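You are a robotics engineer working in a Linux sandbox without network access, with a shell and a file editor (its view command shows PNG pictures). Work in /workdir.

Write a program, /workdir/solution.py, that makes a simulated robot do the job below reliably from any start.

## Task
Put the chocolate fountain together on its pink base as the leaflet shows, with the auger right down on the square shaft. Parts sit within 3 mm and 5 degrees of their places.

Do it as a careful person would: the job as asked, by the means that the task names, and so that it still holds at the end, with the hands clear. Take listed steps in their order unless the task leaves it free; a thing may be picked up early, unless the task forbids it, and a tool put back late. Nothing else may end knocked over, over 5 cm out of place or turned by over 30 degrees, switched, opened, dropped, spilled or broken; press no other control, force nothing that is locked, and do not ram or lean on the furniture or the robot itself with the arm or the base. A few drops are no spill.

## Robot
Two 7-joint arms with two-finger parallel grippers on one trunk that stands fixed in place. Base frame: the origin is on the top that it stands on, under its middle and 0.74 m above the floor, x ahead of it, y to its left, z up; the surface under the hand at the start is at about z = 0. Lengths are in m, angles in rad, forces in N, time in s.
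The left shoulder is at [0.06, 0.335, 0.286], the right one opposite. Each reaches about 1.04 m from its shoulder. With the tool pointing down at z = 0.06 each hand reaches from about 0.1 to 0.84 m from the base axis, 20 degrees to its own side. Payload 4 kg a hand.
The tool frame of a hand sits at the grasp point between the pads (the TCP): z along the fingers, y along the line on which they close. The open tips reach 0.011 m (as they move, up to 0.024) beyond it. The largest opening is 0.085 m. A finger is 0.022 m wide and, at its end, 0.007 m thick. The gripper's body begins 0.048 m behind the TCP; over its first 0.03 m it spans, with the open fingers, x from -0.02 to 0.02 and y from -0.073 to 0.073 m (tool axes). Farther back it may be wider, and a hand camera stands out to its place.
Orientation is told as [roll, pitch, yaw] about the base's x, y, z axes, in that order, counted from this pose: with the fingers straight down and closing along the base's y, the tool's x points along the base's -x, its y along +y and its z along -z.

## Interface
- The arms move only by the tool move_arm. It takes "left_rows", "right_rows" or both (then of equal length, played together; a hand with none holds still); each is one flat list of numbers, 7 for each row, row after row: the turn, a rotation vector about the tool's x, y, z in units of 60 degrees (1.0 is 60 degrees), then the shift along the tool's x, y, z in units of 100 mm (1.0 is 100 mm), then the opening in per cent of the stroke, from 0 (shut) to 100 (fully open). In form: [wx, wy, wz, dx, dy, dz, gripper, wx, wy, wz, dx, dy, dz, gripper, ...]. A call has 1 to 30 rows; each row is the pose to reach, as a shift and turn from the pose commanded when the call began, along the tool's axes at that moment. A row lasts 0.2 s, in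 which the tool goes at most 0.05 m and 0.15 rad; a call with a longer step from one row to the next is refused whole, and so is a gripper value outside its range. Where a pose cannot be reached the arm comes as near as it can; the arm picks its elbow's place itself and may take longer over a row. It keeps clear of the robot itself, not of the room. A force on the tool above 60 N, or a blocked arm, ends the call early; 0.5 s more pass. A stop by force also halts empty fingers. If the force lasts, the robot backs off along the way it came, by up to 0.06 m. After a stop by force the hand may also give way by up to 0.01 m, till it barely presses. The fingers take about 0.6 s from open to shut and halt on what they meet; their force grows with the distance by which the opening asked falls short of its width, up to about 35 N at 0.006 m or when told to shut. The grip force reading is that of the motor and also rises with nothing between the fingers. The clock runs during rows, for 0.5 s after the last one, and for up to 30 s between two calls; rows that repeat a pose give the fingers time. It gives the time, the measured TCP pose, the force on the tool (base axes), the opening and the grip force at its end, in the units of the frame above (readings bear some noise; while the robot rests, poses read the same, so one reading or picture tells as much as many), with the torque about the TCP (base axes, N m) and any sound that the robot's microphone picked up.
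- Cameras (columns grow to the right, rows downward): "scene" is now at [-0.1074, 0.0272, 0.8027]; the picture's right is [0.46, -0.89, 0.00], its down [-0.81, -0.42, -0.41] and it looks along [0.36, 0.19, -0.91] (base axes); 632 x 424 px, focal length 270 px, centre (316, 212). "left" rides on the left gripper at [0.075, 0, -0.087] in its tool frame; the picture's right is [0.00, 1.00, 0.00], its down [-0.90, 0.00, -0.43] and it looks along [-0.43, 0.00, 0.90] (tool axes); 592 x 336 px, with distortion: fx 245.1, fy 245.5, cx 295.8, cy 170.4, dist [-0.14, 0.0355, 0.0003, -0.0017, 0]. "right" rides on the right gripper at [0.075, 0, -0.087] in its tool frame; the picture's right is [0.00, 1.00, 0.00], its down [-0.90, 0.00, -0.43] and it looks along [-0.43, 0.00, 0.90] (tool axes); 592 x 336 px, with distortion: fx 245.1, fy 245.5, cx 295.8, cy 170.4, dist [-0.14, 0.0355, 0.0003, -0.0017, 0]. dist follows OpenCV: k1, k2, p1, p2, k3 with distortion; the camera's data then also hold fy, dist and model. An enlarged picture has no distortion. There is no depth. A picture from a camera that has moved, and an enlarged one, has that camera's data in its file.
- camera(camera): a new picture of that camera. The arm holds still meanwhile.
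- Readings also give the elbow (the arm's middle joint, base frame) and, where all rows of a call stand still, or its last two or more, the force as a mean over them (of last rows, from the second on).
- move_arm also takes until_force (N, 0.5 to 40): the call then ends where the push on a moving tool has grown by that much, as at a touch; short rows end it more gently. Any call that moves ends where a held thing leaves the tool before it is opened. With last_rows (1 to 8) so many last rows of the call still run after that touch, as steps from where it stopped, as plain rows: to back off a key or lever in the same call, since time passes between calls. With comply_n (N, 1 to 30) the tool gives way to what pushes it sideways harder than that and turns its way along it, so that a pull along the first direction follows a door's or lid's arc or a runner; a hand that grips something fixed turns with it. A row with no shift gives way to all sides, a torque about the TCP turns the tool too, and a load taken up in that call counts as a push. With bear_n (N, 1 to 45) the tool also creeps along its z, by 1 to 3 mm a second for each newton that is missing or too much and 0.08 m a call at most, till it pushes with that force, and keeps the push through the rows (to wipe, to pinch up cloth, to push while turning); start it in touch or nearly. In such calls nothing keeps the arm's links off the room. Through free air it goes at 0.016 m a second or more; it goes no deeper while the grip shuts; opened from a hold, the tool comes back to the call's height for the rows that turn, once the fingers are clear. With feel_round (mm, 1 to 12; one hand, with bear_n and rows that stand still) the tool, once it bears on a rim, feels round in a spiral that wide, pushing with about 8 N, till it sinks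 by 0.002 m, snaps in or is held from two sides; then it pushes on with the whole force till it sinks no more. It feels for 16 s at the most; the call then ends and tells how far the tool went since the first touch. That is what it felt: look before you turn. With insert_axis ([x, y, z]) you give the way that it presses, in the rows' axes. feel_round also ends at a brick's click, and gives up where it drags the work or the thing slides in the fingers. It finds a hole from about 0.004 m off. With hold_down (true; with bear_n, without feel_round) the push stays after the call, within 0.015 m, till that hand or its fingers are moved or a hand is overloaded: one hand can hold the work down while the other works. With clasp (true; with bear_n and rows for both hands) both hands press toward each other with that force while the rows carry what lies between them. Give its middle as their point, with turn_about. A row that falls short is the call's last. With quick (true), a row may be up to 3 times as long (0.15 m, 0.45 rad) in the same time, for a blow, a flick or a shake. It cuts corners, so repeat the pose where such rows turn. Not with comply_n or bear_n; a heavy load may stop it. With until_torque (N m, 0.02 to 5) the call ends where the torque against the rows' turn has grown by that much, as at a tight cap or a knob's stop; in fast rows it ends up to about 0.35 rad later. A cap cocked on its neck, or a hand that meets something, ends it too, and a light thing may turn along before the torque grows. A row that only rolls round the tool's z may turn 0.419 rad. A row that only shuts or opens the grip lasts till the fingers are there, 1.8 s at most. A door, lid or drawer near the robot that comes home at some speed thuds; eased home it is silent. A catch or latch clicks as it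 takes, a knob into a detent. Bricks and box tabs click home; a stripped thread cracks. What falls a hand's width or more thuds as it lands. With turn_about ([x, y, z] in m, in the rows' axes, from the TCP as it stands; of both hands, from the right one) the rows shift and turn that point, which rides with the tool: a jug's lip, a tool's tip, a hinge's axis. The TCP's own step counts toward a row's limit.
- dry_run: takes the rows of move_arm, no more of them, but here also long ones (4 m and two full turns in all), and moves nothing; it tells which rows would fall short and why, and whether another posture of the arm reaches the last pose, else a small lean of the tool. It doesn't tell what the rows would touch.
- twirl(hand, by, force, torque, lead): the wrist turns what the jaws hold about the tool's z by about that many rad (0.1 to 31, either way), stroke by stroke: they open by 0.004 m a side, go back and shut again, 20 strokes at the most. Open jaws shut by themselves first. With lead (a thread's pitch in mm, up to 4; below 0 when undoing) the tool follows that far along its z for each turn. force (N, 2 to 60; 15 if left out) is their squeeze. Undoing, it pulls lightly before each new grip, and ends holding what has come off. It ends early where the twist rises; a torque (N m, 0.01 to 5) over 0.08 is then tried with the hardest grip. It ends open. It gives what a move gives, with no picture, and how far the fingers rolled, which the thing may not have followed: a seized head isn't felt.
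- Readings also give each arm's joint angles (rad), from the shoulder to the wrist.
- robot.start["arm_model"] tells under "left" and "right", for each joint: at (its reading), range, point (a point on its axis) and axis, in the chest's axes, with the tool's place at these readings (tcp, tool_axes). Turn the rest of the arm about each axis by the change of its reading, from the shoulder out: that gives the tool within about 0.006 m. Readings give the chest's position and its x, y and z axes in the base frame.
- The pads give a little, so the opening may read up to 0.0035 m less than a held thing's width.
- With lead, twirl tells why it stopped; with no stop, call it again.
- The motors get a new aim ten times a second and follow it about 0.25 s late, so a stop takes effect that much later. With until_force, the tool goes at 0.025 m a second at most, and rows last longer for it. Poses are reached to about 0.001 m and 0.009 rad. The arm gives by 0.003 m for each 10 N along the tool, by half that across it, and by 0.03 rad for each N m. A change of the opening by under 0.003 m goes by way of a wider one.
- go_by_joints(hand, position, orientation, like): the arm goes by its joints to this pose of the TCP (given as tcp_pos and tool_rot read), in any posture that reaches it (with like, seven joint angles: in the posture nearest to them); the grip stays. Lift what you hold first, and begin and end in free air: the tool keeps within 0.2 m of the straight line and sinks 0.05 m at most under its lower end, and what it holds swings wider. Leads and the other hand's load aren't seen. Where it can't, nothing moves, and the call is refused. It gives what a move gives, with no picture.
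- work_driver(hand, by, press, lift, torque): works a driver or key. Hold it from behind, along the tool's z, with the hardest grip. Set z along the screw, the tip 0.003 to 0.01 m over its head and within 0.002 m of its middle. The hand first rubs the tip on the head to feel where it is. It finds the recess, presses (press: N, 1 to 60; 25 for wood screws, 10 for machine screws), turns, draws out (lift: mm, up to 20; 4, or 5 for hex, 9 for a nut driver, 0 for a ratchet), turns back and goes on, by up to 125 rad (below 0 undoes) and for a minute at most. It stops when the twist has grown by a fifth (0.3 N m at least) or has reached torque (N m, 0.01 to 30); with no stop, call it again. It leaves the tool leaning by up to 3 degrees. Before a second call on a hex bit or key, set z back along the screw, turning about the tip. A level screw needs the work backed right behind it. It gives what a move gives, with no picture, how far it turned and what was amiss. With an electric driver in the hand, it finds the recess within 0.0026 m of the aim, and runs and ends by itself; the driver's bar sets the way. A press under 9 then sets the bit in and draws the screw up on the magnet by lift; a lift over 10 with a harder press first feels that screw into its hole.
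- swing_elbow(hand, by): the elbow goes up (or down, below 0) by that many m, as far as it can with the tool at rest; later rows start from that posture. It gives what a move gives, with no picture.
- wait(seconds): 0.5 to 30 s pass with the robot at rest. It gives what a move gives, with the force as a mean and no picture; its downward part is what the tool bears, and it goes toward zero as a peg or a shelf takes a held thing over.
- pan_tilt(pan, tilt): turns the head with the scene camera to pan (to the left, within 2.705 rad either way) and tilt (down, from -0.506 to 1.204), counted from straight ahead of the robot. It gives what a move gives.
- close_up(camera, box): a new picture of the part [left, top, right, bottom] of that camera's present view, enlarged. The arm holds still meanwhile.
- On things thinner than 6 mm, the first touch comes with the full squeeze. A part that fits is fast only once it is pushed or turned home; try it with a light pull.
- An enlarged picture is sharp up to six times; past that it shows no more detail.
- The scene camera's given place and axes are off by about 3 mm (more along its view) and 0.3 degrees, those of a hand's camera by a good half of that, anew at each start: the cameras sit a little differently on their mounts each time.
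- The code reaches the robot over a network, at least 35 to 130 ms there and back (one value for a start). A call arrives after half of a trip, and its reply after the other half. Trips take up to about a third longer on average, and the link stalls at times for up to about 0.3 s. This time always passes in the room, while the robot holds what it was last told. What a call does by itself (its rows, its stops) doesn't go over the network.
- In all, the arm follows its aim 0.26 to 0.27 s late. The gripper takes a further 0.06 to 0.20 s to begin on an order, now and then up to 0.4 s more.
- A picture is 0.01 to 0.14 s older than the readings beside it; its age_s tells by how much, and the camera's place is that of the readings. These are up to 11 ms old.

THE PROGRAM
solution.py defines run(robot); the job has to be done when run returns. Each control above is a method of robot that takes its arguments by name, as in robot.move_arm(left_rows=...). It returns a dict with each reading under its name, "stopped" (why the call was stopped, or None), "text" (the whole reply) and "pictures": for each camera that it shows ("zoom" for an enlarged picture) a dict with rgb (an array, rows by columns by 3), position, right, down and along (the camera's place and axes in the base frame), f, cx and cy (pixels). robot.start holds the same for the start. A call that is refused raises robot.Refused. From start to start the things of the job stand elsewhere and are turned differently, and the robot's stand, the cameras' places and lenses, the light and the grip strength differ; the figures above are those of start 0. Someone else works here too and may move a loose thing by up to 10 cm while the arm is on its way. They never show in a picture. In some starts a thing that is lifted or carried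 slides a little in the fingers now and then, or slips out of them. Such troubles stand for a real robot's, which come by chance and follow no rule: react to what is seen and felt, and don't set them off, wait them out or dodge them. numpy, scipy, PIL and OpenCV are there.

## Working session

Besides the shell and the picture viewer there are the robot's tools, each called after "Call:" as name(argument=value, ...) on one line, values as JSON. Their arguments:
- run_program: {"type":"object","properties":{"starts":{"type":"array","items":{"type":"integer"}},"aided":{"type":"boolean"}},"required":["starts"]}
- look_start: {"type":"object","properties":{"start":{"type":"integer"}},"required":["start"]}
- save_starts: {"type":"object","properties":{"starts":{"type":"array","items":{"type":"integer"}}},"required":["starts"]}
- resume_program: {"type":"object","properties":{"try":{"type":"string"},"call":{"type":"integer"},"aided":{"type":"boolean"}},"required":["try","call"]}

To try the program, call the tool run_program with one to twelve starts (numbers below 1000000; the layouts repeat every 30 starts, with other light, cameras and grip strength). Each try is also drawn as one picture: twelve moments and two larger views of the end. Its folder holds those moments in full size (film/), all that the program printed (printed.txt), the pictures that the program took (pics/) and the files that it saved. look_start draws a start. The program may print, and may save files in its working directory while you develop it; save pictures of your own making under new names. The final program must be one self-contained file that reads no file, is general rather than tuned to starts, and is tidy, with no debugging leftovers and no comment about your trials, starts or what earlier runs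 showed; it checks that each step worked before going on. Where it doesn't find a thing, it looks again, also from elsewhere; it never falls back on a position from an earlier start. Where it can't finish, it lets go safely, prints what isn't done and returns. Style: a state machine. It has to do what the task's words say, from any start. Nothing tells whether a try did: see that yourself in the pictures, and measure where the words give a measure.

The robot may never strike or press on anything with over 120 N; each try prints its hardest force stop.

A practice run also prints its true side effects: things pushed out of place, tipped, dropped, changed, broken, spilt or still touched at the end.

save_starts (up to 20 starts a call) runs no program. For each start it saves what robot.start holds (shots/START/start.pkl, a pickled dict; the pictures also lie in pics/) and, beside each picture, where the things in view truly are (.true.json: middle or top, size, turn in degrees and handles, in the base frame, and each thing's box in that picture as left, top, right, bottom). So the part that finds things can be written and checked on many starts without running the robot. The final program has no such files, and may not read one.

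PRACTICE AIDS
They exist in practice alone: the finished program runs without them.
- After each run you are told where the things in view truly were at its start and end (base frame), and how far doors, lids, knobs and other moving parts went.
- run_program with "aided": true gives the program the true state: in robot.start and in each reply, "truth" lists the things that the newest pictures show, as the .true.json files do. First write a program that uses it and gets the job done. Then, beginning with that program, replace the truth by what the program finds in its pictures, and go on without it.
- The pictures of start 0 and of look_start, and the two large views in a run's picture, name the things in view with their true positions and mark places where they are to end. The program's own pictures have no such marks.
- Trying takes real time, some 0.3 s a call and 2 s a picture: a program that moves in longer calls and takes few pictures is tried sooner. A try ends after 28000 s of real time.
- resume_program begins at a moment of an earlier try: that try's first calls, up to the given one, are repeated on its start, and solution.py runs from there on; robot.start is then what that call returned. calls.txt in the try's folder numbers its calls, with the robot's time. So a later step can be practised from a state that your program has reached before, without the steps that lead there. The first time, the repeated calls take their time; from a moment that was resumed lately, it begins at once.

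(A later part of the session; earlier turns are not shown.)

```bash
cd /workdir; cat src/e_rig.py src/f_plan.py
```

```text
# ---------------------------------------------------------------- the controls

class Rig:
    """The robot's controls and readings, in terms of poses."""

    def __init__(self, robot):
        self.robot, self.now = robot, dict(robot.start)
        self.arms = {hand: Arm(self.now["arm_model"][hand], self.now["chest position"]) for hand in HANDS}
        self.grips = dict.fromkeys(HANDS, 100.0)
        self.wholes = dict(self.now["pictures"])
        self.mounts = {camera: np.zeros(6) for camera in self.wholes}
        self.lenses = {hand: np.linalg.inv(self.tool(hand)) @ camera_pose(self.wholes[hand]) for hand in HANDS}

    def call(self, control, **arguments):
        reply = getattr(self.robot, control)(**arguments)
        self.now.update(reply)
        if "left the tool" in (reply.get("stopped") or ""):
            raise Dropped
        return reply

    def tool(self, hand):
        axes = Rotation.from_euler("xyz", self.now[hand + "_tool_rot"]).as_matrix() @ FINGERS_DOWN
        return frame(self.now[hand + "_tcp_pos"], axes)

    def joints(self, hand):
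        return np.array(self.now[hand + "_joint angles"])

    def opening(self, hand):
        return self.now[hand + "_opening"]

    def force(self, hand):
        return np.array(self.now[hand + "_force"])

    def rows(self, hand, poses):
        steps = np.linalg.inv(self.tool(hand)) @ np.array(poses)
        table = [turn_of(steps[:, :3, :3]) / (60 * DEG), steps[:, :3, 3] * 10, np.full((len(steps), 1), self.grips[hand])]
        return {hand + "_rows": np.hstack(table).ravel().tolist()}

    def play(self, hand, poses, **guard):
        """Runs one row for each pose, and tells whether all of them ran."""
        while len(poses):
            count = 1
            while count < min(30, len(poses)) and offset(self.tool(hand), poses[count])[1] < 2.6:
                count += 1
            if self.call("move_arm", **self.rows(hand, poses[:count]), **guard)["stopped"]:
                return False
            poses = poses[count:]
        return True

    def follow(self, hand, poses, pace=0.025, **guard):
        """Moves the tool through the poses at so much a row, and tells whether nothing stopped it."""
        rows = [self.tool(hand)]
        for pose in poses:
            distance, angle = offset(rows[-1], pose)
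            count = max(1, int(np.ceil(max(distance / pace, angle / min(0.13, 6 * pace)))))
            rows += list(blend(rows[-1], pose, np.arange(1, count + 1) / count))
        return self.play(hand, rows[1:], **guard)

    def shift(self, hand, by, pace, **guard):
        """Moves the tool without a turn, by whole mm: the arm does not resolve less, and would hunt."""
        return self.follow(hand, [shifted(self.tool(hand), np.round(by, 3))], pace, **guard)

    def grip(self, hand, opening):
        self.grips[hand] = float(np.clip(100 * opening / STROKE, 0, 100))
        self.play(hand, [self.tool(hand)] * 2)

    def swing(self, hand, goal, splits=3):
        """Goes straight in the joints to a posture, in stretches that keep the tool near a straight line."""
        start = self.joints(hand)
        tools = self.arms[hand].forward(np.linspace(start, goal, 11))[0]
        places = tools[:, :3, 3]
        direct = (np.linalg.norm(places - np.linspace(places[0], places[-1], 11), axis=1).max() < 0.08
                  and places[:, 2].min() > places[[0, -1], 2].min() - 0.025 and abs(goal - start)[:6].max() < 1.3)
        if direct or not splits:
            angles = Rotation.from_matrix(tools[-1, :3, :3] @ FINGERS_DOWN).as_euler("xyz")
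            try:
                reply = self.call("go_by_joints", hand=hand, position=places[-1].tolist(),
                                  orientation=angles.tolist(), like=goal.tolist())
                return not reply["stopped"] and abs(self.joints(hand) - goal).max() < 0.3
            except self.robot.Refused:
                if not splits:
                    return False
        return self.swing(hand, (start + goal) / 2, splits - 1) and self.swing(hand, goal, splits - 1)

    def view(self, camera):
        """The camera's present geometry, without taking a picture."""
        given = self.tool(camera) @ self.lenses[camera] if camera in HANDS else camera_pose(self.wholes[camera])
        return View(self.wholes[camera], given, self.mounts[camera])

    def picture(self, camera):
        self.wholes[camera] = self.call("camera", camera=camera)["pictures"][camera]
        return Picture(self.wholes[camera], self.mounts[camera])

    def turn_head(self, pan, tilt):
        self.call("pan_tilt", pan=float(pan), tilt=float(tilt))
        return self.picture("scene")

    def zoom(self, camera, points):
        """An enlarged picture that takes in the points."""
        view = self.view(camera)
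        view.set_mount(np.zeros(6))
        pixels = np.clip(view.project(points), 0, view.size)
        size = view.size * np.clip(((np.ptp(pixels, axis=0) + 8) / view.size).max(), 1 / 6, 1)
        corner = np.clip((pixels.min(0) + pixels.max(0) - size) / 2, 0, view.size - size)
        box = np.append(corner, corner + size).round().astype(int).tolist()
        return Picture(self.call("close_up", camera=camera, box=box)["pictures"]["zoom"], self.mounts[camera])


# ---------------------------------------------------------------- planning

HOVER = 0.09
OVER = 0.014
LANDING = 0.05
TWIST = 100 * DEG
REST = np.array([0, -0.3, 0, 0.85, 0, 0.95, 0])
LIFTS = (0.035, 0.06, 0.1, 0.15, 0.2, 0.3)
RISE = (0, 0.1, 0.3, 0.6)
WAY = 23


def righting(pose):
    return unit(np.cross(pose[:3, 2], UP)) * lean_of(pose)


def stood_up(pose):
    return frame(pose[:3, 3], turn(righting(pose)) @ pose[:3, :3])


@dataclass
class Errand:
    """A part is to go from its start to its seat on the stack, or else aside, to stand on the table."""
    step: Step
    start: np.ndarray
    seat: np.ndarray
    stack: tuple
    aside: bool


@dataclass
class Plan:
    """Which hand runs an errand, how it grasps the part, and its posture where it hovers before that."""
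    hand: str
    errand: Errand
    cost: float = np.inf
    grasp: np.ndarray = None
    joints: np.ndarray = None
    lift: np.ndarray = None


class Planner:
    """Chooses postures and paths by trying many at random."""

    def __init__(self, rig, room):
        self.rig, self.room = rig, room
        self.random = np.random.default_rng(1)

    def postures(self, hand, tools):
        """A posture for each tool pose, from a random start, and whether it reaches the pose with room to spare."""
        arm = self.rig.arms[hand]
        seeds = self.random.normal((0, 0.5, 0, 1.6, 0, 0.9, 0), (0.5, 0.3, 0.6, 0.3, 0.9, 0.9, 1.4), (len(tools), 7))
        way = tools[:, :3, 3] - arm.foot
        seeds[:, 0] += np.arctan2(way[:, 1], way[:, 0]) * arm.axes[0, 2]
        joints, left = arm.solve(np.clip(seeds, arm.low + 0.3, arm.high - 0.3), tools, 22)
        return joints, (left < 0.002) & (arm.freedom(joints) > 0.1)

    def from_robot(self, hand, points, rested):
        """From both arms' columns and from the other arm, as it stands or at rest."""
        tool, joints, _ = self.rig.arms[other(hand)].forward(REST if rested else self.rig.joints(other(hand)))
        corners = [joints[1], joints[3], joints[5], tool[:3, 3]]
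        limbs = list(zip(corners, corners[1:], (0.065, 0.065, 0.1)))
        limbs += [(arm.foot, arm.foot + 0.3 * UP, 0.06) for arm in self.rig.arms.values()]
        return np.min([from_line(points, start, end) - radius for start, end, radius in limbs], 0)

    def clearance(self, hand, joints, opening, near=(), gone=(), rested=False):
        """The arm's least gap from room and robot, and that from the table and from the parts it works on."""
        centres, radii = self.rig.arms[hand].balls(joints, opening)
        gaps = self.room.distance(centres, near + gone)
        upper = len(radii) - LINK_BALLS // 2
        gaps[..., :upper] = np.minimum(gaps[..., :upper], self.from_robot(hand, centres[..., :upper, :], rested))
        palm = slice(PAD_BALLS, -LINK_BALLS - 2)
        folded = np.linalg.norm(centres[..., palm, None, :] - centres[..., None, upper:, :], axis=-1).min(-1)
        gaps[..., palm] = np.minimum(gaps[..., palm], folded - radii[-1])
        close = np.minimum(centres[..., 2] - self.room.floor(), self.room.from_parts(centres, near)) - radii
        return (gaps - radii).min(-1), close[..., PAD_BALLS if near else 0:upper].min(-1)

    def gap(self, hand, joints, load=(), grasp=None):
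        """The least gap of the arm, and of the part that it holds by a grasp, from all else."""
        gap = np.minimum(*self.clearance(hand, joints, self.rig.opening(hand), gone=load))
        for part in load:
            skin = carry(self.rig.arms[hand].forward(joints)[0] @ np.linalg.inv(grasp), part.skin)
            gap = np.minimum(gap, np.min([self.room.distance(skin, load), self.from_robot(hand, skin, False), skin[..., 2]], (0, -1)))
        return gap

    def route(self, hand, goal, *load):
        """Postures between which the arm can go straight in its joints, from where it is to the goal."""
        arm, ends = self.rig.arms[hand], np.array([self.rig.joints(hand), goal])
        raised = [arm.solve(ends, shifted(arm.forward(ends)[0], rise * UP), 8)[0] for rise in (0.06, 0.15, 0.28)]
        weights = self.random.dirichlet((1, 1, 0.7), 40)
        between = weights @ np.vstack([ends, REST]) + self.random.normal(0, 0.25, (40, 7))
        nodes = np.vstack([ends] + raised + [between])
        nodes = nodes[(np.arange(len(nodes)) < 2) | ((arm.freedom(nodes) > 0.05) & (self.gap(hand, nodes, *load) > 0.01))]
        lengths = np.linalg.norm((nodes[:, None] - nodes) * (1, 1, 0.7, 0.8, 0.4, 0.5, 0.2), axis=-1) + 0.1
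        start_gap, goal_gap = self.gap(hand, ends, *load) - 0.003

        @lru_cache(None)
        def gaps(one, two):
            share = np.linspace(0, 1, int(lengths[one, two] / 0.03) + 2)[:, None]
            return self.gap(hand, nodes[one] + share * (nodes[two] - nodes[one]), *load)

        def free(one, two, margin):
            gone = np.linspace(0, lengths[one, two], len(gaps(one, two)))
            needed = np.minimum(start_gap + 0.1 * gone if one == 0 else margin, goal_gap + 0.1 * gone[::-1] if two == 1 else margin)
            return (gaps(one, two) >= np.minimum(needed, margin)).all()

        for margin in (0.045, 0.025, 0.01):
            costs = lengths.copy()
            for _ in range(70):
                before = shortest_path(costs, indices=0, return_predecessors=True)[1]
                if before[1] < 0:
                    break
                path = [1]
                while path[0] != 0:
                    path.insert(0, before[path[0]])
                blocked = next((leg for leg in zip(path, path[1:]) if not free(*leg, margin)), None)
                if blocked is None:
                    return nodes[path]
                costs[blocked] = 0
        return None

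    def views(self, hand, point, ranges, slants=(0, 40), count=400):
        """Free postures whose camera sees a point from these ranges and slants; their cameras' poses and costs."""
        draw = self.random.uniform
        tilt = draw(-10, 50, count) * DEG
        axes = about_z(draw(-np.pi, np.pi, count)) @ turn(np.multiply.outer(tilt, (0, 1, 0))) @ FINGERS_DOWN
        sight = unit(np.stack([draw(-0.4, 0.4, count), draw(-0.35, -0.05, count), np.ones(count)], -1))
        eyes = frame(axes=axes) @ self.rig.lenses[hand]
        way = (eyes[:, :3, :3] @ sight[..., None])[..., 0]
        eyes[:, :3, 3] = point - way * draw(*ranges, (count, 1))
        slant = np.arccos(-way[:, 2]) / DEG
        eyes = eyes[(slant > slants[0]) & (slant < slants[1])]
        arm, tools = self.rig.arms[hand], eyes @ np.linalg.inv(self.rig.lenses[hand])
        here = self.rig.joints(hand)
        near, left = arm.solve(np.tile(here, (len(tools), 1)), tools, 22)
        joints, fine = self.postures(hand, tools)
        joints, eyes = np.vstack([near, joints]), np.vstack([eyes, eyes])
        fine = np.append((left < 0.002) & (arm.freedom(near) > 0.1), fine)
        joints, eyes = joints[fine], eyes[fine]
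        costs = 3 * dread(self.gap(hand, joints) - 0.015, 0.04) + dread(arm.freedom(joints), 0.4)
        costs += 0.3 * np.linalg.norm((joints - here) * (1, 1, 1, 1, 0.7, 0.7, 0.3), axis=1)
        fine = np.isfinite(costs)
        return joints[fine], eyes[fine], costs[fine]

    def flights(self, hand, errand, start, count):
        """Random paths of an upright part: lifted, carried in a bow round the shoulder, and raised to above the stack."""
        foot, share, normal = self.rig.arms[hand].foot, np.linspace(0, 1, WAY), self.random.normal
        one, two = (complex(*(pose[:3, 3] - foot)[:2]) for pose in (start, errand.seat))
        turns = (np.angle(two) - np.angle(one)) * share
        bows = normal(0, (0.09, 0.04), (count, 2)) * self.random.choice((0.1, 0.6, 1), (count, 1))
        track = (np.interp(share, (0, 1), (abs(one), abs(two))) * np.exp(1j * (np.angle(one) + turns))
                 + 1j * np.exp(1j * np.angle(two - one)) * (bows @ np.sin(np.outer((1, 2), np.pi * share))))
        near = np.clip(1 - (abs(track - two) - errand.step.part.radius - BASIN.radius - 0.015) / 0.08, 0, 1)
        lifts = self.random.choice(LIFTS, (count, 1), p=(0.35, 0.25, 0.15, 0.1, 0.08, 0.07))
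        heights = lifts + np.maximum(errand.step.entry * MM + OVER - lifts, 0) * near
        sweeps = turns * self.random.random((count, 1)) + normal(0, 0.9, (count, 1)) * share
        way = frame(foot + polar(abs(track), np.angle(track), heights), about_z(sweeps) @ start[:3, :3])
        return np.concatenate([shifted(start, (heights[:, :1] * RISE)[..., None] * UP), way], 1)

    def exposure(self, part, flights):
        """The cost of carrying a part high, far, or over other things."""
        places = flights[:, -WAY:, :3, 3]
        gaps = self.room.distance(places * (1, 1, 0) + 0.02 * UP, (part,)) - part.radius
        lengths = np.linalg.norm(np.diff(places[..., :2], axis=1), axis=-1)
        return (lengths * (1 + 8 * np.clip(1 - gaps[:, 1:] / 0.03, 0, 1))).sum(1) + 5 * places[..., 2].mean(1)

    def deliveries(self, hand, errand, joints, grasp, start):
        """Draws a flight for each posture and grasp, and tells what each costs up to the hand's retreat."""
        arm, step, part = self.rig.arms[hand], errand.step, errand.step.part
        flights = self.flights(hand, errand, start, len(joints))
        down = shifted(flights[:, -1:], np.outer(step.seat * MM - flights[:, -1, 2, 3], np.linspace(0.2, 1, 5))[..., None] * UP)
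        twists = upright(0, 0, 0, TWIST * np.sin(np.linspace(0, np.pi, 17 * (part is AUGER))))
        tools = np.concatenate([flights, down, down[:, -1:] @ twists], 1) @ grasp[:, None]
        postures, fine = arm.track(joints, np.concatenate([tools, backed(tools[:, -1:], np.array([0.5, 1]) * HOVER)], 1))
        strides = np.diff(postures, axis=1) * (1, 1, 1, 1, 1, 1, 0.4)
        rough = (arm.strain(postures) + 0.12 * np.linalg.norm(strides, axis=-1).sum(1)
                 + 3 * np.maximum(abs(strides).max((1, 2)) - 0.3, 0) + self.exposure(part, flights))
        costs = np.full(len(joints), np.inf)
        best = np.array([index for index in np.argsort(rough) if fine[index] and np.isfinite(rough[index])])
        for batch in (best[first:first + 40] for first in range(0, len(best), 40)):
            if costs.min() < rough[batch[0]] + 0.3:
                break
            far, close = self.clearance(hand, postures[batch], step.width * MM + 0.008, errand.stack, (part,), True)
            skin = carry(flights[batch, -WAY:], part.skin)
            load = np.minimum(self.room.distance(skin, errand.stack + (part,)), self.from_robot(hand, skin, True))
            costs[batch] = (rough[batch] + 4 * dread(far.min(1) - 0.003, 0.03) + dread(close.min(1), 0.008)
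                            + 4 * dread(load.min((1, 2)) - 0.008, 0.03)
                            + dread(self.room.from_parts(skin, errand.stack).min((1, 2)) - 0.006, 0.006))
        return flights, costs

    def landings(self, hand, errand, grasp):
        """Draws a way of standing the part on the table for each grasp. Gives the postures above that, and the costs."""
        arm, step, part, count = self.rig.arms[hand], errand.step, errand.step.part, len(grasp)
        places = grid((0.15, self.room.ends[0] + 0.15), (0.55, self.room.ends[1] - 0.15), 0.02)
        reach = np.min([np.linalg.norm(places - arm.foot, axis=1) for arm in self.rig.arms.values()], 0)
        costs = (4 * dread(self.room.distance(places + 0.02 * UP, (part,)) - part.radius - 0.02, 0.1)
                 + 4 * dread(reach - 0.2, 0.15) + 3 * abs(np.linalg.norm(places[:, :2] - errand.seat[:2, 3], axis=1) - 0.27))
        odds = np.exp(-2 * costs)
        drawn = self.random.choice(len(places), count, p=odds / odds.sum())
        most = 95 if lean_of(errand.start) > 140 * DEG else step.steady
        leans = self.random.uniform(-0.2, 1, count).clip(0) * most
        axes = about_z(self.random.uniform(-np.pi, np.pi, count)) @ turn(unit(np.cross(UP, grasp[:, :3, 2])) * leans[:, None] * DEG)
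        tools = frame(places[drawn] - UP * (axes[:, 2] @ part.skin.T).min(1)[:, None], axes) @ grasp
        joints, fine = self.postures(hand, shifted(tools, LANDING * UP))
        postures, tracked = arm.track(joints, backed(tools[:, None], np.linspace(0, HOVER, 3)))
        far, close = self.clearance(hand, np.concatenate([joints[:, None], postures], 1), step.spread, (), (part,), True)
        return joints, np.where(fine & tracked, costs[drawn] + leans / 40 + 3 * (leans > step.steady) + arm.strain(postures)
                                + 4 * dread(far.min(1) - 0.005, 0.03) + dread(close.min(1) + 0.002, 0.012), np.inf)

    def lifts(self, hand, errand, joints, grasp):
        """Draws a way of lifting the part out from where it lies for each posture and grasp, and tells what each costs."""
        arm, step, part, start = self.rig.arms[hand], errand.step, errand.step.part, errand.start
        skin = carry(start, part.skin)
        threaded = np.linalg.norm(part.middle(start)[:2] - errand.seat[:2, 3]) < part.radius
        lifts = self.random.normal(0, 0.06, (len(joints), 3)) * self.random.choice((0, 1), (len(joints), 1))
        lifts[:, 2] = max(0.1, threaded * (step.entry * MM + 0.03 - skin[:, 2].min()))
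        ways = lifts[:, None] * np.array([0.05, 0.12, 0.25, 0.4, 0.6, 0.8, 1])[:, None]
        postures, fine = arm.track(joints, shifted((start @ grasp)[:, None], ways))
        far, close = self.clearance(hand, postures, step.width * MM, errand.stack, (part,), True)
        load = self.room.distance(skin + ways[:, :, None], (part,)).min(-1)
        return lifts, np.where(fine, dread(np.minimum(far, close).min(1), 0.01) + arm.strain(postures)
                               + np.clip(1 - load / 0.004, 0, 1).sum(1) + 3 * np.hypot(*lifts.T[:2]), np.inf)

    def holds(self, errand, count):
        """Random grasps of the part where the hand has room, and what speaks against each."""
        step, part, draw = errand.step, errand.step.part, self.random.uniform
        least, best, most = np.array(step.tilts) * DEG
        tilts = np.where(draw(size=count) < 0.3, best, draw(least, most, count))
        yaws = draw(-np.pi, np.pi, count)
        grasp, costs = grasps(step, yaws - wrap(yaws, part.period) if part is BASIN else yaws, tilts), 1.2 * abs(tilts - best)
        if lean_of(errand.start) > 40 * DEG:
            up, count = errand.start[2, :3], 5 * count
            yaws = np.arctan2(up[1], up[0]) + self.random.normal(0, 0.25 / max(np.hypot(*up[:2]), 0.1), count)
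            tilts, bites, flips = lean_of(errand.start) + draw(-1.3, 1.3, count), draw(0.003, 0.014, count), draw(size=count) < 0.5
            grasp = pinches(step, yaws, tilts, bites) @ upright(0, 0, 0, np.pi * flips)
            flush = part.distance(carry(grasp, hand_balls(step.width * MM)[:PAD_BALLS, :3])).min(1) > 2.5 * MM
            grasp, costs = grasp[flush], 1.4 - 100 * bites[flush]
        balls = np.vstack([hand_balls(step.spread), hand_balls(step.width * MM)[:PAD_BALLS]])
        centres = carry(errand.start @ grasp, balls[:, :3])
        gaps = (np.minimum(self.room.distance(centres, (part,)), centres[..., 2] + MM) - balls[:, 3]).min(1)
        free = np.flatnonzero(gaps > MM)[:700]
        return grasp[free], costs[free] + dread(gaps[free], 0.005)

    def fetch(self, hand, errand, count):
        """The best way that this hand has of grasping the part such that it can also deliver it."""
        arm, step, plan = self.rig.arms[hand], errand.step, Plan(hand, errand)
        grasp, costs = self.holds(errand, count)
        joints, fine = self.postures(hand, errand.start @ grasp)
        if not fine.any():
            return plan
        grasp, costs = grasp[fine], costs[fine]
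        postures, fine = arm.track(joints[fine], backed((errand.start @ grasp)[:, None], np.linspace(0, HOVER, 4)))
        far, close = self.clearance(hand, postures, step.spread, (step.part,) + errand.stack * errand.aside, (), True)
        costs += np.where(fine, 4 * dread(far.min(1) - 0.002, 0.03) + dread(close.min(1), 0.008) + arm.strain(postures), np.inf)
        if not np.isfinite(costs).any():
            return plan
        odds = np.exp(costs.min() - costs)
        drawn = self.random.choice(len(costs), count, p=odds / odds.sum())
        grasp, postures, costs, lifts = grasp[drawn], postures[drawn], costs[drawn], np.zeros((count, 3))
        if errand.aside:
            lifts, effort = self.lifts(hand, errand, postures[:, 0], grasp)
            costs += effort + self.landings(hand, errand, np.repeat(grasp, 4, 0))[1].reshape(-1, 4).min(1)
        else:
            costs += self.deliveries(hand, errand, postures[:, 0], grasp, errand.start)[1]
        best = costs.argmin()
        return Plan(hand, errand, costs[best], grasp[best], postures[best, -1], lifts[best])

    def delivery(self, hand, errand, grasp):
        """The best flight for the part that the hand has just taken, or None."""
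        for count in (500, 1500):
            flights, costs = self.deliveries(hand, errand, np.tile(self.rig.joints(hand), (count, 1)), np.tile(grasp, (count, 1, 1)),
                                             self.rig.tool(hand) @ np.linalg.inv(grasp))
            if np.isfinite(costs.min()):
                return flights[costs.argmin()]
        return None

    def landing(self, hand, errand, grasp):
        """The best postures from which to set down the part that the hand holds."""
        joints, costs = self.landings(hand, errand, np.tile(grasp, (2500, 1, 1)))
        costs += 0.15 * np.linalg.norm(joints - self.rig.joints(hand), axis=1)
        return joints[np.argsort(costs)[:min(4, np.isfinite(costs).sum())]]
```

```bash
cd /workdir; cat src/g_find.py src/h_eyes.py
```

```text
# ---------------------------------------------------------------- finding things

RANDOM = np.random.default_rng(1)


def grid(low, high, step):
    """Points on the table top between two corners."""
    x, y = np.meshgrid(*(np.arange(start, end + 1e-9, step) for start, end in zip(low, high)))
    return np.stack([x.ravel(), y.ravel(), np.zeros(x.size)], -1)


def find_table(picture):
    """The table's two ends and its far edge."""
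    places = grid((0.0, -1.0), (0.9, 1.0), 0.01)
    green = places[(picture.table_at(places) > 0.5) & picture.shows(places)]
    if len(green) < 1500:
        return None
    ys, along = np.unique(green[:, 1].round(2), return_counts=True)
    xs, across = np.unique(green[:, 0].round(2), return_counts=True)
    return (ys[along > 12].min(), ys[along > 12].max()), xs[across > 20].max()


def find_leaflet(picture, room):
    """The pose of the leaflet's stand, from the outline of its board and of its floor plate."""
    front, top, back = room.LEAFLET[:3] * (0, 1, 1)
    side, share = np.array([0.21, 0, 0]), np.linspace(0.06, 0.94, 7)[:, None]
    points, ways, outward = [], [], []
    for end in (top, back):
        rise = unit(end - front)
        for start, stop, out in ((front - side, front + side, -rise), (end - side, end + side, rise),
                                 (front - side, end - side, -unit(side)), (front + side, end + side, unit(side))):
            points += list(start + share * (stop - start))
            ways += [unit(stop - start)] * len(share)
            outward += [out] * len(share)
    points, ways, outward = map(np.array, (points, ways, outward))

    def ranked(poses, width):
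        contrast = picture.table_at(carry(poses, points + width * outward)) - picture.table_at(carry(poses, points - width * outward))
        edges = Edges(picture, 1, 0.5 + width / 0.008).agreement(*picture.trace(poses, points, ways))
        scores = (contrast + edges).mean(-1)
        return poses[np.argsort(-scores)], scores.max()

    places = grid((0.05, room.ends[0] + 0.1), (room.far, room.ends[1] - 0.1), 0.015)
    places = places[picture.table_at(places) < 0.5]
    poses = upright(places[:, :1], places[:, 1:2], 0, np.arange(0, 360, 5) * DEG).reshape(-1, 4, 4)
    poses = poses[picture.table_at(carry(poses, grid((-0.18, -0.07), (0.18, 0.07), 0.07))).mean(-1) < 0.15]
    if not len(poses):
        return None
    ticks = np.linspace(-1, 1, 7)
    nudges = upright(*(v.ravel() for v in np.meshgrid(ticks * 0.01, ticks * 0.01, 0, ticks * 3 * DEG)))
    poses, score = ranked((ranked(poses, 0.016)[0][:12, None] @ nudges).reshape(-1, 4, 4), 0.006)
    return poses[0] if score > 0.4 else None


@lru_cache(None)
def template(part, slant, spin, distance):
    """A part's edges for an eye on the x side, and points just inside and just outside its outline."""
    points, ways, ribbed = part.edges(polar(distance * np.sin(slant), spin, distance * np.cos(slant) + part.height / 2), 2.5 * MM)
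    points, ways = points @ about_z(spin), ways @ about_z(spin)
    outward = polar(1, np.linspace(0, 2 * np.pi, 16, endpoint=False), 0) @ turn((0, slant, 0)).T
    rim = points[(outward @ points.T).argmax(1)]
    rim, outward = np.vstack([rim, (rim + np.roll(rim, 1, 0)) / 2]), np.vstack([outward, outward])
    kept = [np.flatnonzero(~ribbed)] + [np.flatnonzero(ribbed)] * (part in SLIM)
    kept = np.concatenate([some[np.linspace(0, len(some) - 1, min(len(some), 90 // len(kept))).astype(int)] for some in kept])
    inner = polar(0.004, np.arange(12) * 2.4, np.linspace(0.1, 0.8, 12) * part.height) if part in SLIM else rim - 0.005 * outward
    return points[kept], ways[kept], inner, rim + 0.005 * outward


def spot(picture, part, poses, grain=1.5 * MM):
    """How well the part would explain the picture in each of some poses."""
    middles, scores = part.middle(poses), np.zeros(len(poses))
    if not len(poses):
        return scores
    edges = Edges(picture, picture.grain(middles.mean(0)) / grain, 0.8)
    brightness = picture.tones.mean(-1)
    sights = ((picture.eye - middles)[:, None] @ poses[:, :3, :3])[:, 0]
    distance = 2 ** np.round(np.log2(np.linalg.norm(sights, axis=1).mean()))
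    spins = np.arctan2(sights[:, 1], sights[:, 0])
    aspects = 6 * np.rint(np.arccos(unit(sights)[:, 2]) / 0.08) + (np.rint(6 * spins / part.period) % 6 if part in SLIM else 0)
    for aspect in np.unique(aspects):
        points, ways, inner, outer = template(part, aspect // 6 * 0.08, aspect % 6 * part.period / 6, distance)
        alike = np.flatnonzero(aspects == aspect)
        for chosen in np.array_split(alike, len(alike) // 500 + 1):
            facing = poses[chosen] @ upright(0, 0, 0, spins[chosen])
            within, without = (np.moveaxis(picture.project(carry(facing, v)), -1, 0) for v in (inner, outer))
            agreement = edges.agreement(*picture.trace(facing, points, ways)).mean(1)
            if part is STABILISER:
                agreement += np.clip(lookup(brightness, *without).mean(1) - lookup(brightness, *within).mean(1), 0, 0.6)
            if part is BASE:
                agreement *= np.clip(-lookup(picture.hue, *within).mean(1) / 0.2 - 0.7, 0, 1)
            filled, alone = 1 - lookup(picture.green, *within).mean(1), lookup(picture.green, *without).mean(1)
            scores[chosen] = (agreement + 0.3 * filled) * (0.4 + 0.6 * alone)
    return scores


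def peaks(part, poses, scores, count, spacing):
    """The best poses that differ from each other by some spacing, and their scores."""
    best = np.argsort(-scores)[:5000]
    marks, found = np.hstack([part.middle(poses[best]), poses[best, :3, 2] * part.size]), []
    while len(found) < count and len(best):
        found.append(best[0])
        far = np.linalg.norm(marks - marks[0], axis=1) > spacing
        best, marks = best[far], marks[far]
    return poses[found], scores[found]


def leaning(leans):
    """Axes that lean by these angles, turned at random about the vertical and about themselves."""
    yaws, spins = RANDOM.uniform(0, 2 * np.pi, (2, len(leans)))
    return about_z(yaws) @ turn(np.outer(leans, (0, 1, 0))) @ about_z(spins)


def on_table(picture, part, places, leans):
    """Poses of a part at rest on the table that would cover those places where the picture shows something unknown."""
    middles = places + UP * min(part.radius, part.height / 2)
    middles = middles[picture.shows(middles, 8)]
    core = middles[:, None] + polar(part.radius * np.linspace(0.2, 0.7, 5), np.arange(5) * 2.4, 0)
    middles = middles[lookup(picture.unknown, *np.moveaxis(picture.project(core), -1, 0)).mean(1) > 0.15]
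    if not len(middles):
        return np.zeros((0, 4, 4))
    counts = [min(len(middles) * (1 + int(500 * part.height * np.sin(lean * DEG) ** 2)), 60000) for lean in leans]
    axes = leaning(np.repeat(leans, counts) * DEG)
    middles = np.resize(RANDOM.permutation(middles), (len(axes), 3))
    sights = picture.eye - middles
    return part.placed(middles + sights * ((part.stature(axes) - middles[:, 2]) / sights[:, 2])[:, None], axes)


def strewn(part, centre, reach, heights, count=60000):
    """Random poses of a part that has fallen within reach of a centre, its lowest point between two heights."""
    leans = np.where(RANDOM.random(count) < 0.3, RANDOM.choice(RESTS.get(part, FLAT), count) * DEG, np.arccos(RANDOM.uniform(-1, 1, count)))
    axes = leaning(leans)
    around = polar(reach * RANDOM.random(count) ** 0.7, RANDOM.uniform(0, 2 * np.pi, count), RANDOM.uniform(*heights, count) + part.stature(axes))
    return part.placed(centre * (1, 1, 0) + around, axes)


def scatter(part, poses, count, spread, loose):
    """Each pose and so many others near it: in any way if the part is loose, else only along the table."""
    poses = np.repeat(poses, count, 0)
    shares = RANDOM.random((len(poses), 1)) ** 0.7 * (np.arange(len(poses)) % count > 0)[:, None]
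    shifts, swings, spins = shares * RANDOM.normal(0, spread, (3, len(poses), 3))
    axes = turn(swings / part.size * (loose, loose, 1)) @ poses[:, :3, :3] @ about_z(spins[:, 0] * part.period / 0.012)
    return part.placed(part.middle(poses) + shifts * (1, 1, loose), axes)


def home_in(pictures, part, poses, loose):
    """The few poses, near the given ones, that explain some pictures best, and their scores."""
    for grain, kept in ((3, 80), (2.5, 50), (2, 25), (1.2, 10), (1, 6)):
        poses, scores = peaks(part, poses, np.mean([spot(picture, part, poses, grain * MM) for picture in pictures], 0), kept, 0.012)
        if grain > 1 and len(poses):
            poses = scatter(part, poses, 130, 1.3 * grain * MM, loose)
    return poses, scores


@dataclass
class Lead:
    """A hint that a part lies within reach of a centre, its lowest point between two heights."""
    score: float
    part: Part
    centre: np.ndarray
    reach: float
    heights: tuple


class Eyes:
    """Finds the parts, measures them, and learns how the cameras sit on their mounts."""

    def __init__(self, rig, room):
        self.rig, self.room = rig, room

    def robot_balls(self):
        balls = [arm.balls(self.rig.joints(hand), self.rig.opening(hand)) for hand, arm in self.rig.arms.items()]
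        balls += [(foot + np.outer((0.03, 0.1, 0.17, 0.24), UP), np.full(4, 0.058))
                  for foot in [arm.foot for arm in self.rig.arms.values()] + [0 * UP]]
        return map(np.concatenate, zip(*balls))

    def blocker(self, but=()):
        """A test of what the robot and the known things hide from an eye."""
        centres, radii = self.robot_balls()
        return lambda points, eye: self.room.hides(points, eye, but) | behind_balls(points, eye, centres, 0.85 * radii)

    def in_sight(self, camera, part, pose):
        """The share of a part that nothing hides from a camera."""
        view, points = self.rig.view(camera), carry(pose, part.skin)
        return (view.shows(points) & ~self.blocker((part,))(points, view.eye)).mean()

    def sees(self, view, places):
        """At which places on the table a part would be in full view."""
        points = (places[:, None] + polar(0.025, np.arange(4) * np.pi / 2, 0.015)).reshape(-1, 3)
        return (view.shows(points) & ~self.blocker()(points, view.eye)).reshape(-1, 4).all(1)

    def explain(self, picture, stack=()):
        """Rules out what is known in a picture. On the stack only its own edges are ruled out."""
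        room, grain = self.room, max(picture.eye[2], 0.15) / picture.focal[0]
        skins = {part: carry(pose, part.skin) for part, pose in room.poses.items()}
        skins = {part: skin for part, skin in skins.items() if picture.shows(skin, -100).any()}
        heap = picture.cover(*(skins[part] for part in stack if part in skins))
        known = picture.cover(*(skin for part, skin in skins.items() if part not in stack))
        table = grid((room.far - 0.79, room.ends[0] + 0.01), (room.far - 0.01, room.ends[1] - 0.01), 0.01)
        board = carry(room.leaflet, room.LEAFLET)
        known |= picture.cover(board) if picture.faces(board).all() else 0
        for centre, radius in zip(*self.robot_balls()):
            if picture.faces(centre) and picture.shows(centre, -300):
                cv2.circle(known, picture.project(centre).astype(int).tolist(), int(0.9 * radius / picture.grain(centre)), 1, -1)
        lines = np.zeros_like(known)
        for part in stack:
            points = carry(room.poses[part], part.edges(local(room.poses[part], picture.eye)[0], grain)[0])
            points = points[picture.shows(points) & ~room.hides(points, picture.eye, (part,))]
            lines[tuple(np.rint(picture.project(points)).astype(int).T[::-1])] = 1
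        known, heap, lines = (cv2.dilate(mask, np.ones((int(width / grain) | 1,) * 2))
                              for mask, width in ((known, 0.006), (heap, 0.006), (lines, 0.003)))
        picture.novel = np.float32(1 - (known | lines))
        picture.unknown = (1 - picture.green) * (1 - (known | heap)) * picture.cover(table[picture.shows(table, -50)])
        picture.green[(known | heap) > 0] = 0.5
        return picture

    def fitter(self, camera, part, pose, reach):
        """Takes an enlarged picture of all that lies within reach of a part's pose."""
        points = carry(pose, part.skin)[:, None] + reach * np.vstack([np.eye(3), -np.eye(3)])
        return Fitter(self.rig.zoom(camera, points.reshape(-1, 3)), part, pose, self.blocker((part,)))

    def standing(self, camera, part, pose, reach):
        fit = self.fitter(camera, part, pose, reach).standing(pose, reach)
        return fit if fit.sound() else None

    def lying(self, camera, part, pose):
        fit = tumbled([self.fitter(camera, part, pose, 0.01)], pose, 0.002, 0.02)
        return fit if fit.match > 0.3 else None

    def free_places(self, low, high, step):
        places = grid(np.maximum(low, (self.room.far - 0.8, self.room.ends[0])), np.minimum(high, (self.room.far, self.room.ends[1])), step)
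        return places[self.room.distance(places + 0.01 * UP) > 0.005]

    def tiles(self):
        cuts = np.linspace(*self.room.ends, 4)
        return [self.free_places((near, low), (far, high), 0.003) for near, far in ((-1, 0.27), (0.27, 1)) for low, high in zip(cuts, cuts[1:])]

    def scan(self, camera, tiles, parts, least, fallen):
        """Enters the parts that it finds standing on the places of some tiles. Gives leads to those that may have fallen."""
        guesses, views = [], []
        for places in filter(len, tiles):
            picture = self.rig.zoom(camera, np.vstack([places, places + AUGER.height * UP]))
            views.append((picture, places))
            for part in parts:
                poses = on_table(picture, part, places, (0,))
                poses = poses[~self.blocker()(part.middle(poses), picture.eye)]
                guesses += [(score, part, pose) for pose, score in zip(*peaks(part, poses, spot(picture, part, poses), 3, 0.025))]
        for score, part, pose in sorted(guesses, key=lambda guess: -guess[0]):
            core = carry(pose, UP * np.linspace(0.2, 0.8, 4)[:, None] * part.height)
            if (score < 0.3 or part in self.room.poses or self.room.from_parts(core, self.room.poses).min() < part.radius - 0.01
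                    or self.blocker()(core, self.rig.view(camera).eye).all()):
                continue
            fit = self.standing(camera, part, pose, 0.015 if part is STABILISER else 0.006)
            if fit and fit.match > least:
                self.room.enter(part, fit.pose)
        leads = []
        for picture, places in views if fallen else ():
            self.explain(picture)
            for part in [part for part in parts if part not in self.room.poses]:
                poses, scores = home_in([picture], part, on_table(picture, part, places, RESTS.get(part, FLAT)), False)
                leads += [Lead(score, part, part.middle(pose), 0.04, (0, 0.005)) for pose, score in zip(poses[:1], scores) if score > 0.33]
        return leads

    def rummage(self, lead, views):
        """The best fit of a part where a lead points, in views from several sides."""
        part, pool = lead.part, []
        for picture, _ in views:
            poses = strewn(part, lead.centre, lead.reach, lead.heights)
            poses = scatter(part, peaks(part, poses, spot(picture, part, poses, 3.5 * MM), 100, 0.015)[0], 60, 0.004, True)
            depths = RANDOM.normal(0, 0.003 + 0.1 * np.ptp(lead.heights), (len(poses), 1))
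            pool.append(shifted(poses, unit(picture.eye - part.middle(poses)) * depths))
        poses = home_in([picture for picture, _ in views], part, np.concatenate(pool), True)[0]
        fitters = [Fitter(picture, part, poses[0], hidden) for picture, hidden in views]
        return max((tumbled(fitters, pose, 0.02, 0.3) for pose in poses), key=lambda fit: fit.match * fit.cover ** 0.3)

    def gone(self, parts):
        """Those of some parts that the head camera no longer sees in their places."""
        poses = self.room.poses
        parts = [part for part in parts if self.in_sight("scene", part, poses[part]) > 0.7]
        if not parts:
            return []
        picture = self.rig.zoom("scene", np.vstack([carry(poses[part], 1.3 * part.skin) for part in parts]))
        nearby = grid((-0.008, -0.008), (0.008, 0.008), 0.002)
        doubted = [part for part in parts if spot(picture, part, shifted(poses[part], nearby)).max() < 0.4]
        return [part for part in doubted if self.fitter("scene", part, poses[part], 0.01).standing(poses[part], 0.01).match < 0.25]

    def move(self, stack, start, end):
        """Enters that the stack has gone over the table as one of its parts did."""
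        spin = about_z(wrap(yaw_of(end) - yaw_of(start), np.pi / 2))
        change = frame((end[:3, 3] - spin @ start[:3, 3]) * (1, 1, 0), spin)
        self.room.poses.update({part: change @ self.room.poses[part] for part in stack})

    def stack(self, stack):
        """Where the head camera sees the stack's widest part, at its place or within a hand's length of it."""
        part, poses = stack[:2][-1], self.room.poses
        start = poses[part]
        fit = self.standing("scene", part, start, 0.008)
        if fit:
            return fit.pose
        tries = shifted(start, grid((-0.13, -0.13), (0.13, 0.13), 0.003))
        picture = self.rig.zoom("scene", np.vstack([tries[:, :3, 3] + polar(part.radius, angle, 0.02) for angle in range(6)]))
        for pose in peaks(part, tries, spot(picture, part, tries), 3, 0.025)[0]:
            self.move(stack, start, pose)
            fit = self.standing("scene", part, poses[part], 0.006)
            self.move(stack, poses[part], start)
            if fit and fit.match > 0.5:
                return fit.pose
        return None

    def held(self, hand, part, grasp):
        """The part's fit in the fingers, where it may have slid, or swung about the line on which they close."""
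        pose = self.rig.tool(hand) @ np.linalg.inv(grasp)
        fitter = self.fitter(hand, part, pose, 0.015)
        fit = fitter.standing(pose, 0.002)
        if fit.match > 0.45 and abs(fit.rise) < 0.003:
            return fit
        slides = frame(RANDOM.normal(0, (0.006, 0, 0.006), (8000, 3)), turn(RANDOM.normal(0, (0, 0.12, 0), (8000, 3))))
        poses = pose @ grasp @ slides @ np.linalg.inv(grasp) @ frame(axes=leaning(np.zeros(8000 if part in SLIM else 1)))
        slid = max((tumbled([fitter], guess, 0.003, 0.03) for guess in home_in([fitter.picture], part, poses, True)[0]),
                   key=lambda found: found.match)
        return slid if slid.match > fit.match + 0.05 else fit

    def shift_scene(self, by):
        """Corrects the head camera's place, and with it the places of the things that it has found."""
        self.rig.mounts["scene"][:3] += by @ self.rig.view("scene").given[:3, :3]
        self.room.poses.update({part: shifted(pose, by) for part, pose in self.room.poses.items()})

    def calibrate(self, camera, fits):
        """Finds the mount that makes all fits of one standing part agree. Gives its pose and the worst misfit."""
        start = frame(fits[0].pose[:3, 3] * (1, 1, 0), fits[0].pose[:3, :3])

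        def misses(guess):
            for fit in fits:
                fit.picture.set_mount(guess[:6])
                pose = frame(start[:3, 3] + np.append(guess[6:], 0), fit.pose[:3, :3])
                yield fit.misses(pose) * fit.picture.grain(pose[:3, 3])

        def residuals(guess):
            return np.concatenate([miss / (0.07 * MM * np.sqrt(len(miss))) for miss in misses(guess)]
                                  + [guess[:6] / np.repeat((0.002, 0.003), 3)])

        best = least_squares(residuals, np.zeros(8), x_scale=MM, max_nfev=8).x
        self.rig.mounts[camera] = best[:6]
        return shifted(start, np.append(best[6:], 0)), max(np.sqrt((miss ** 2).mean()) for miss in misses(best))
```

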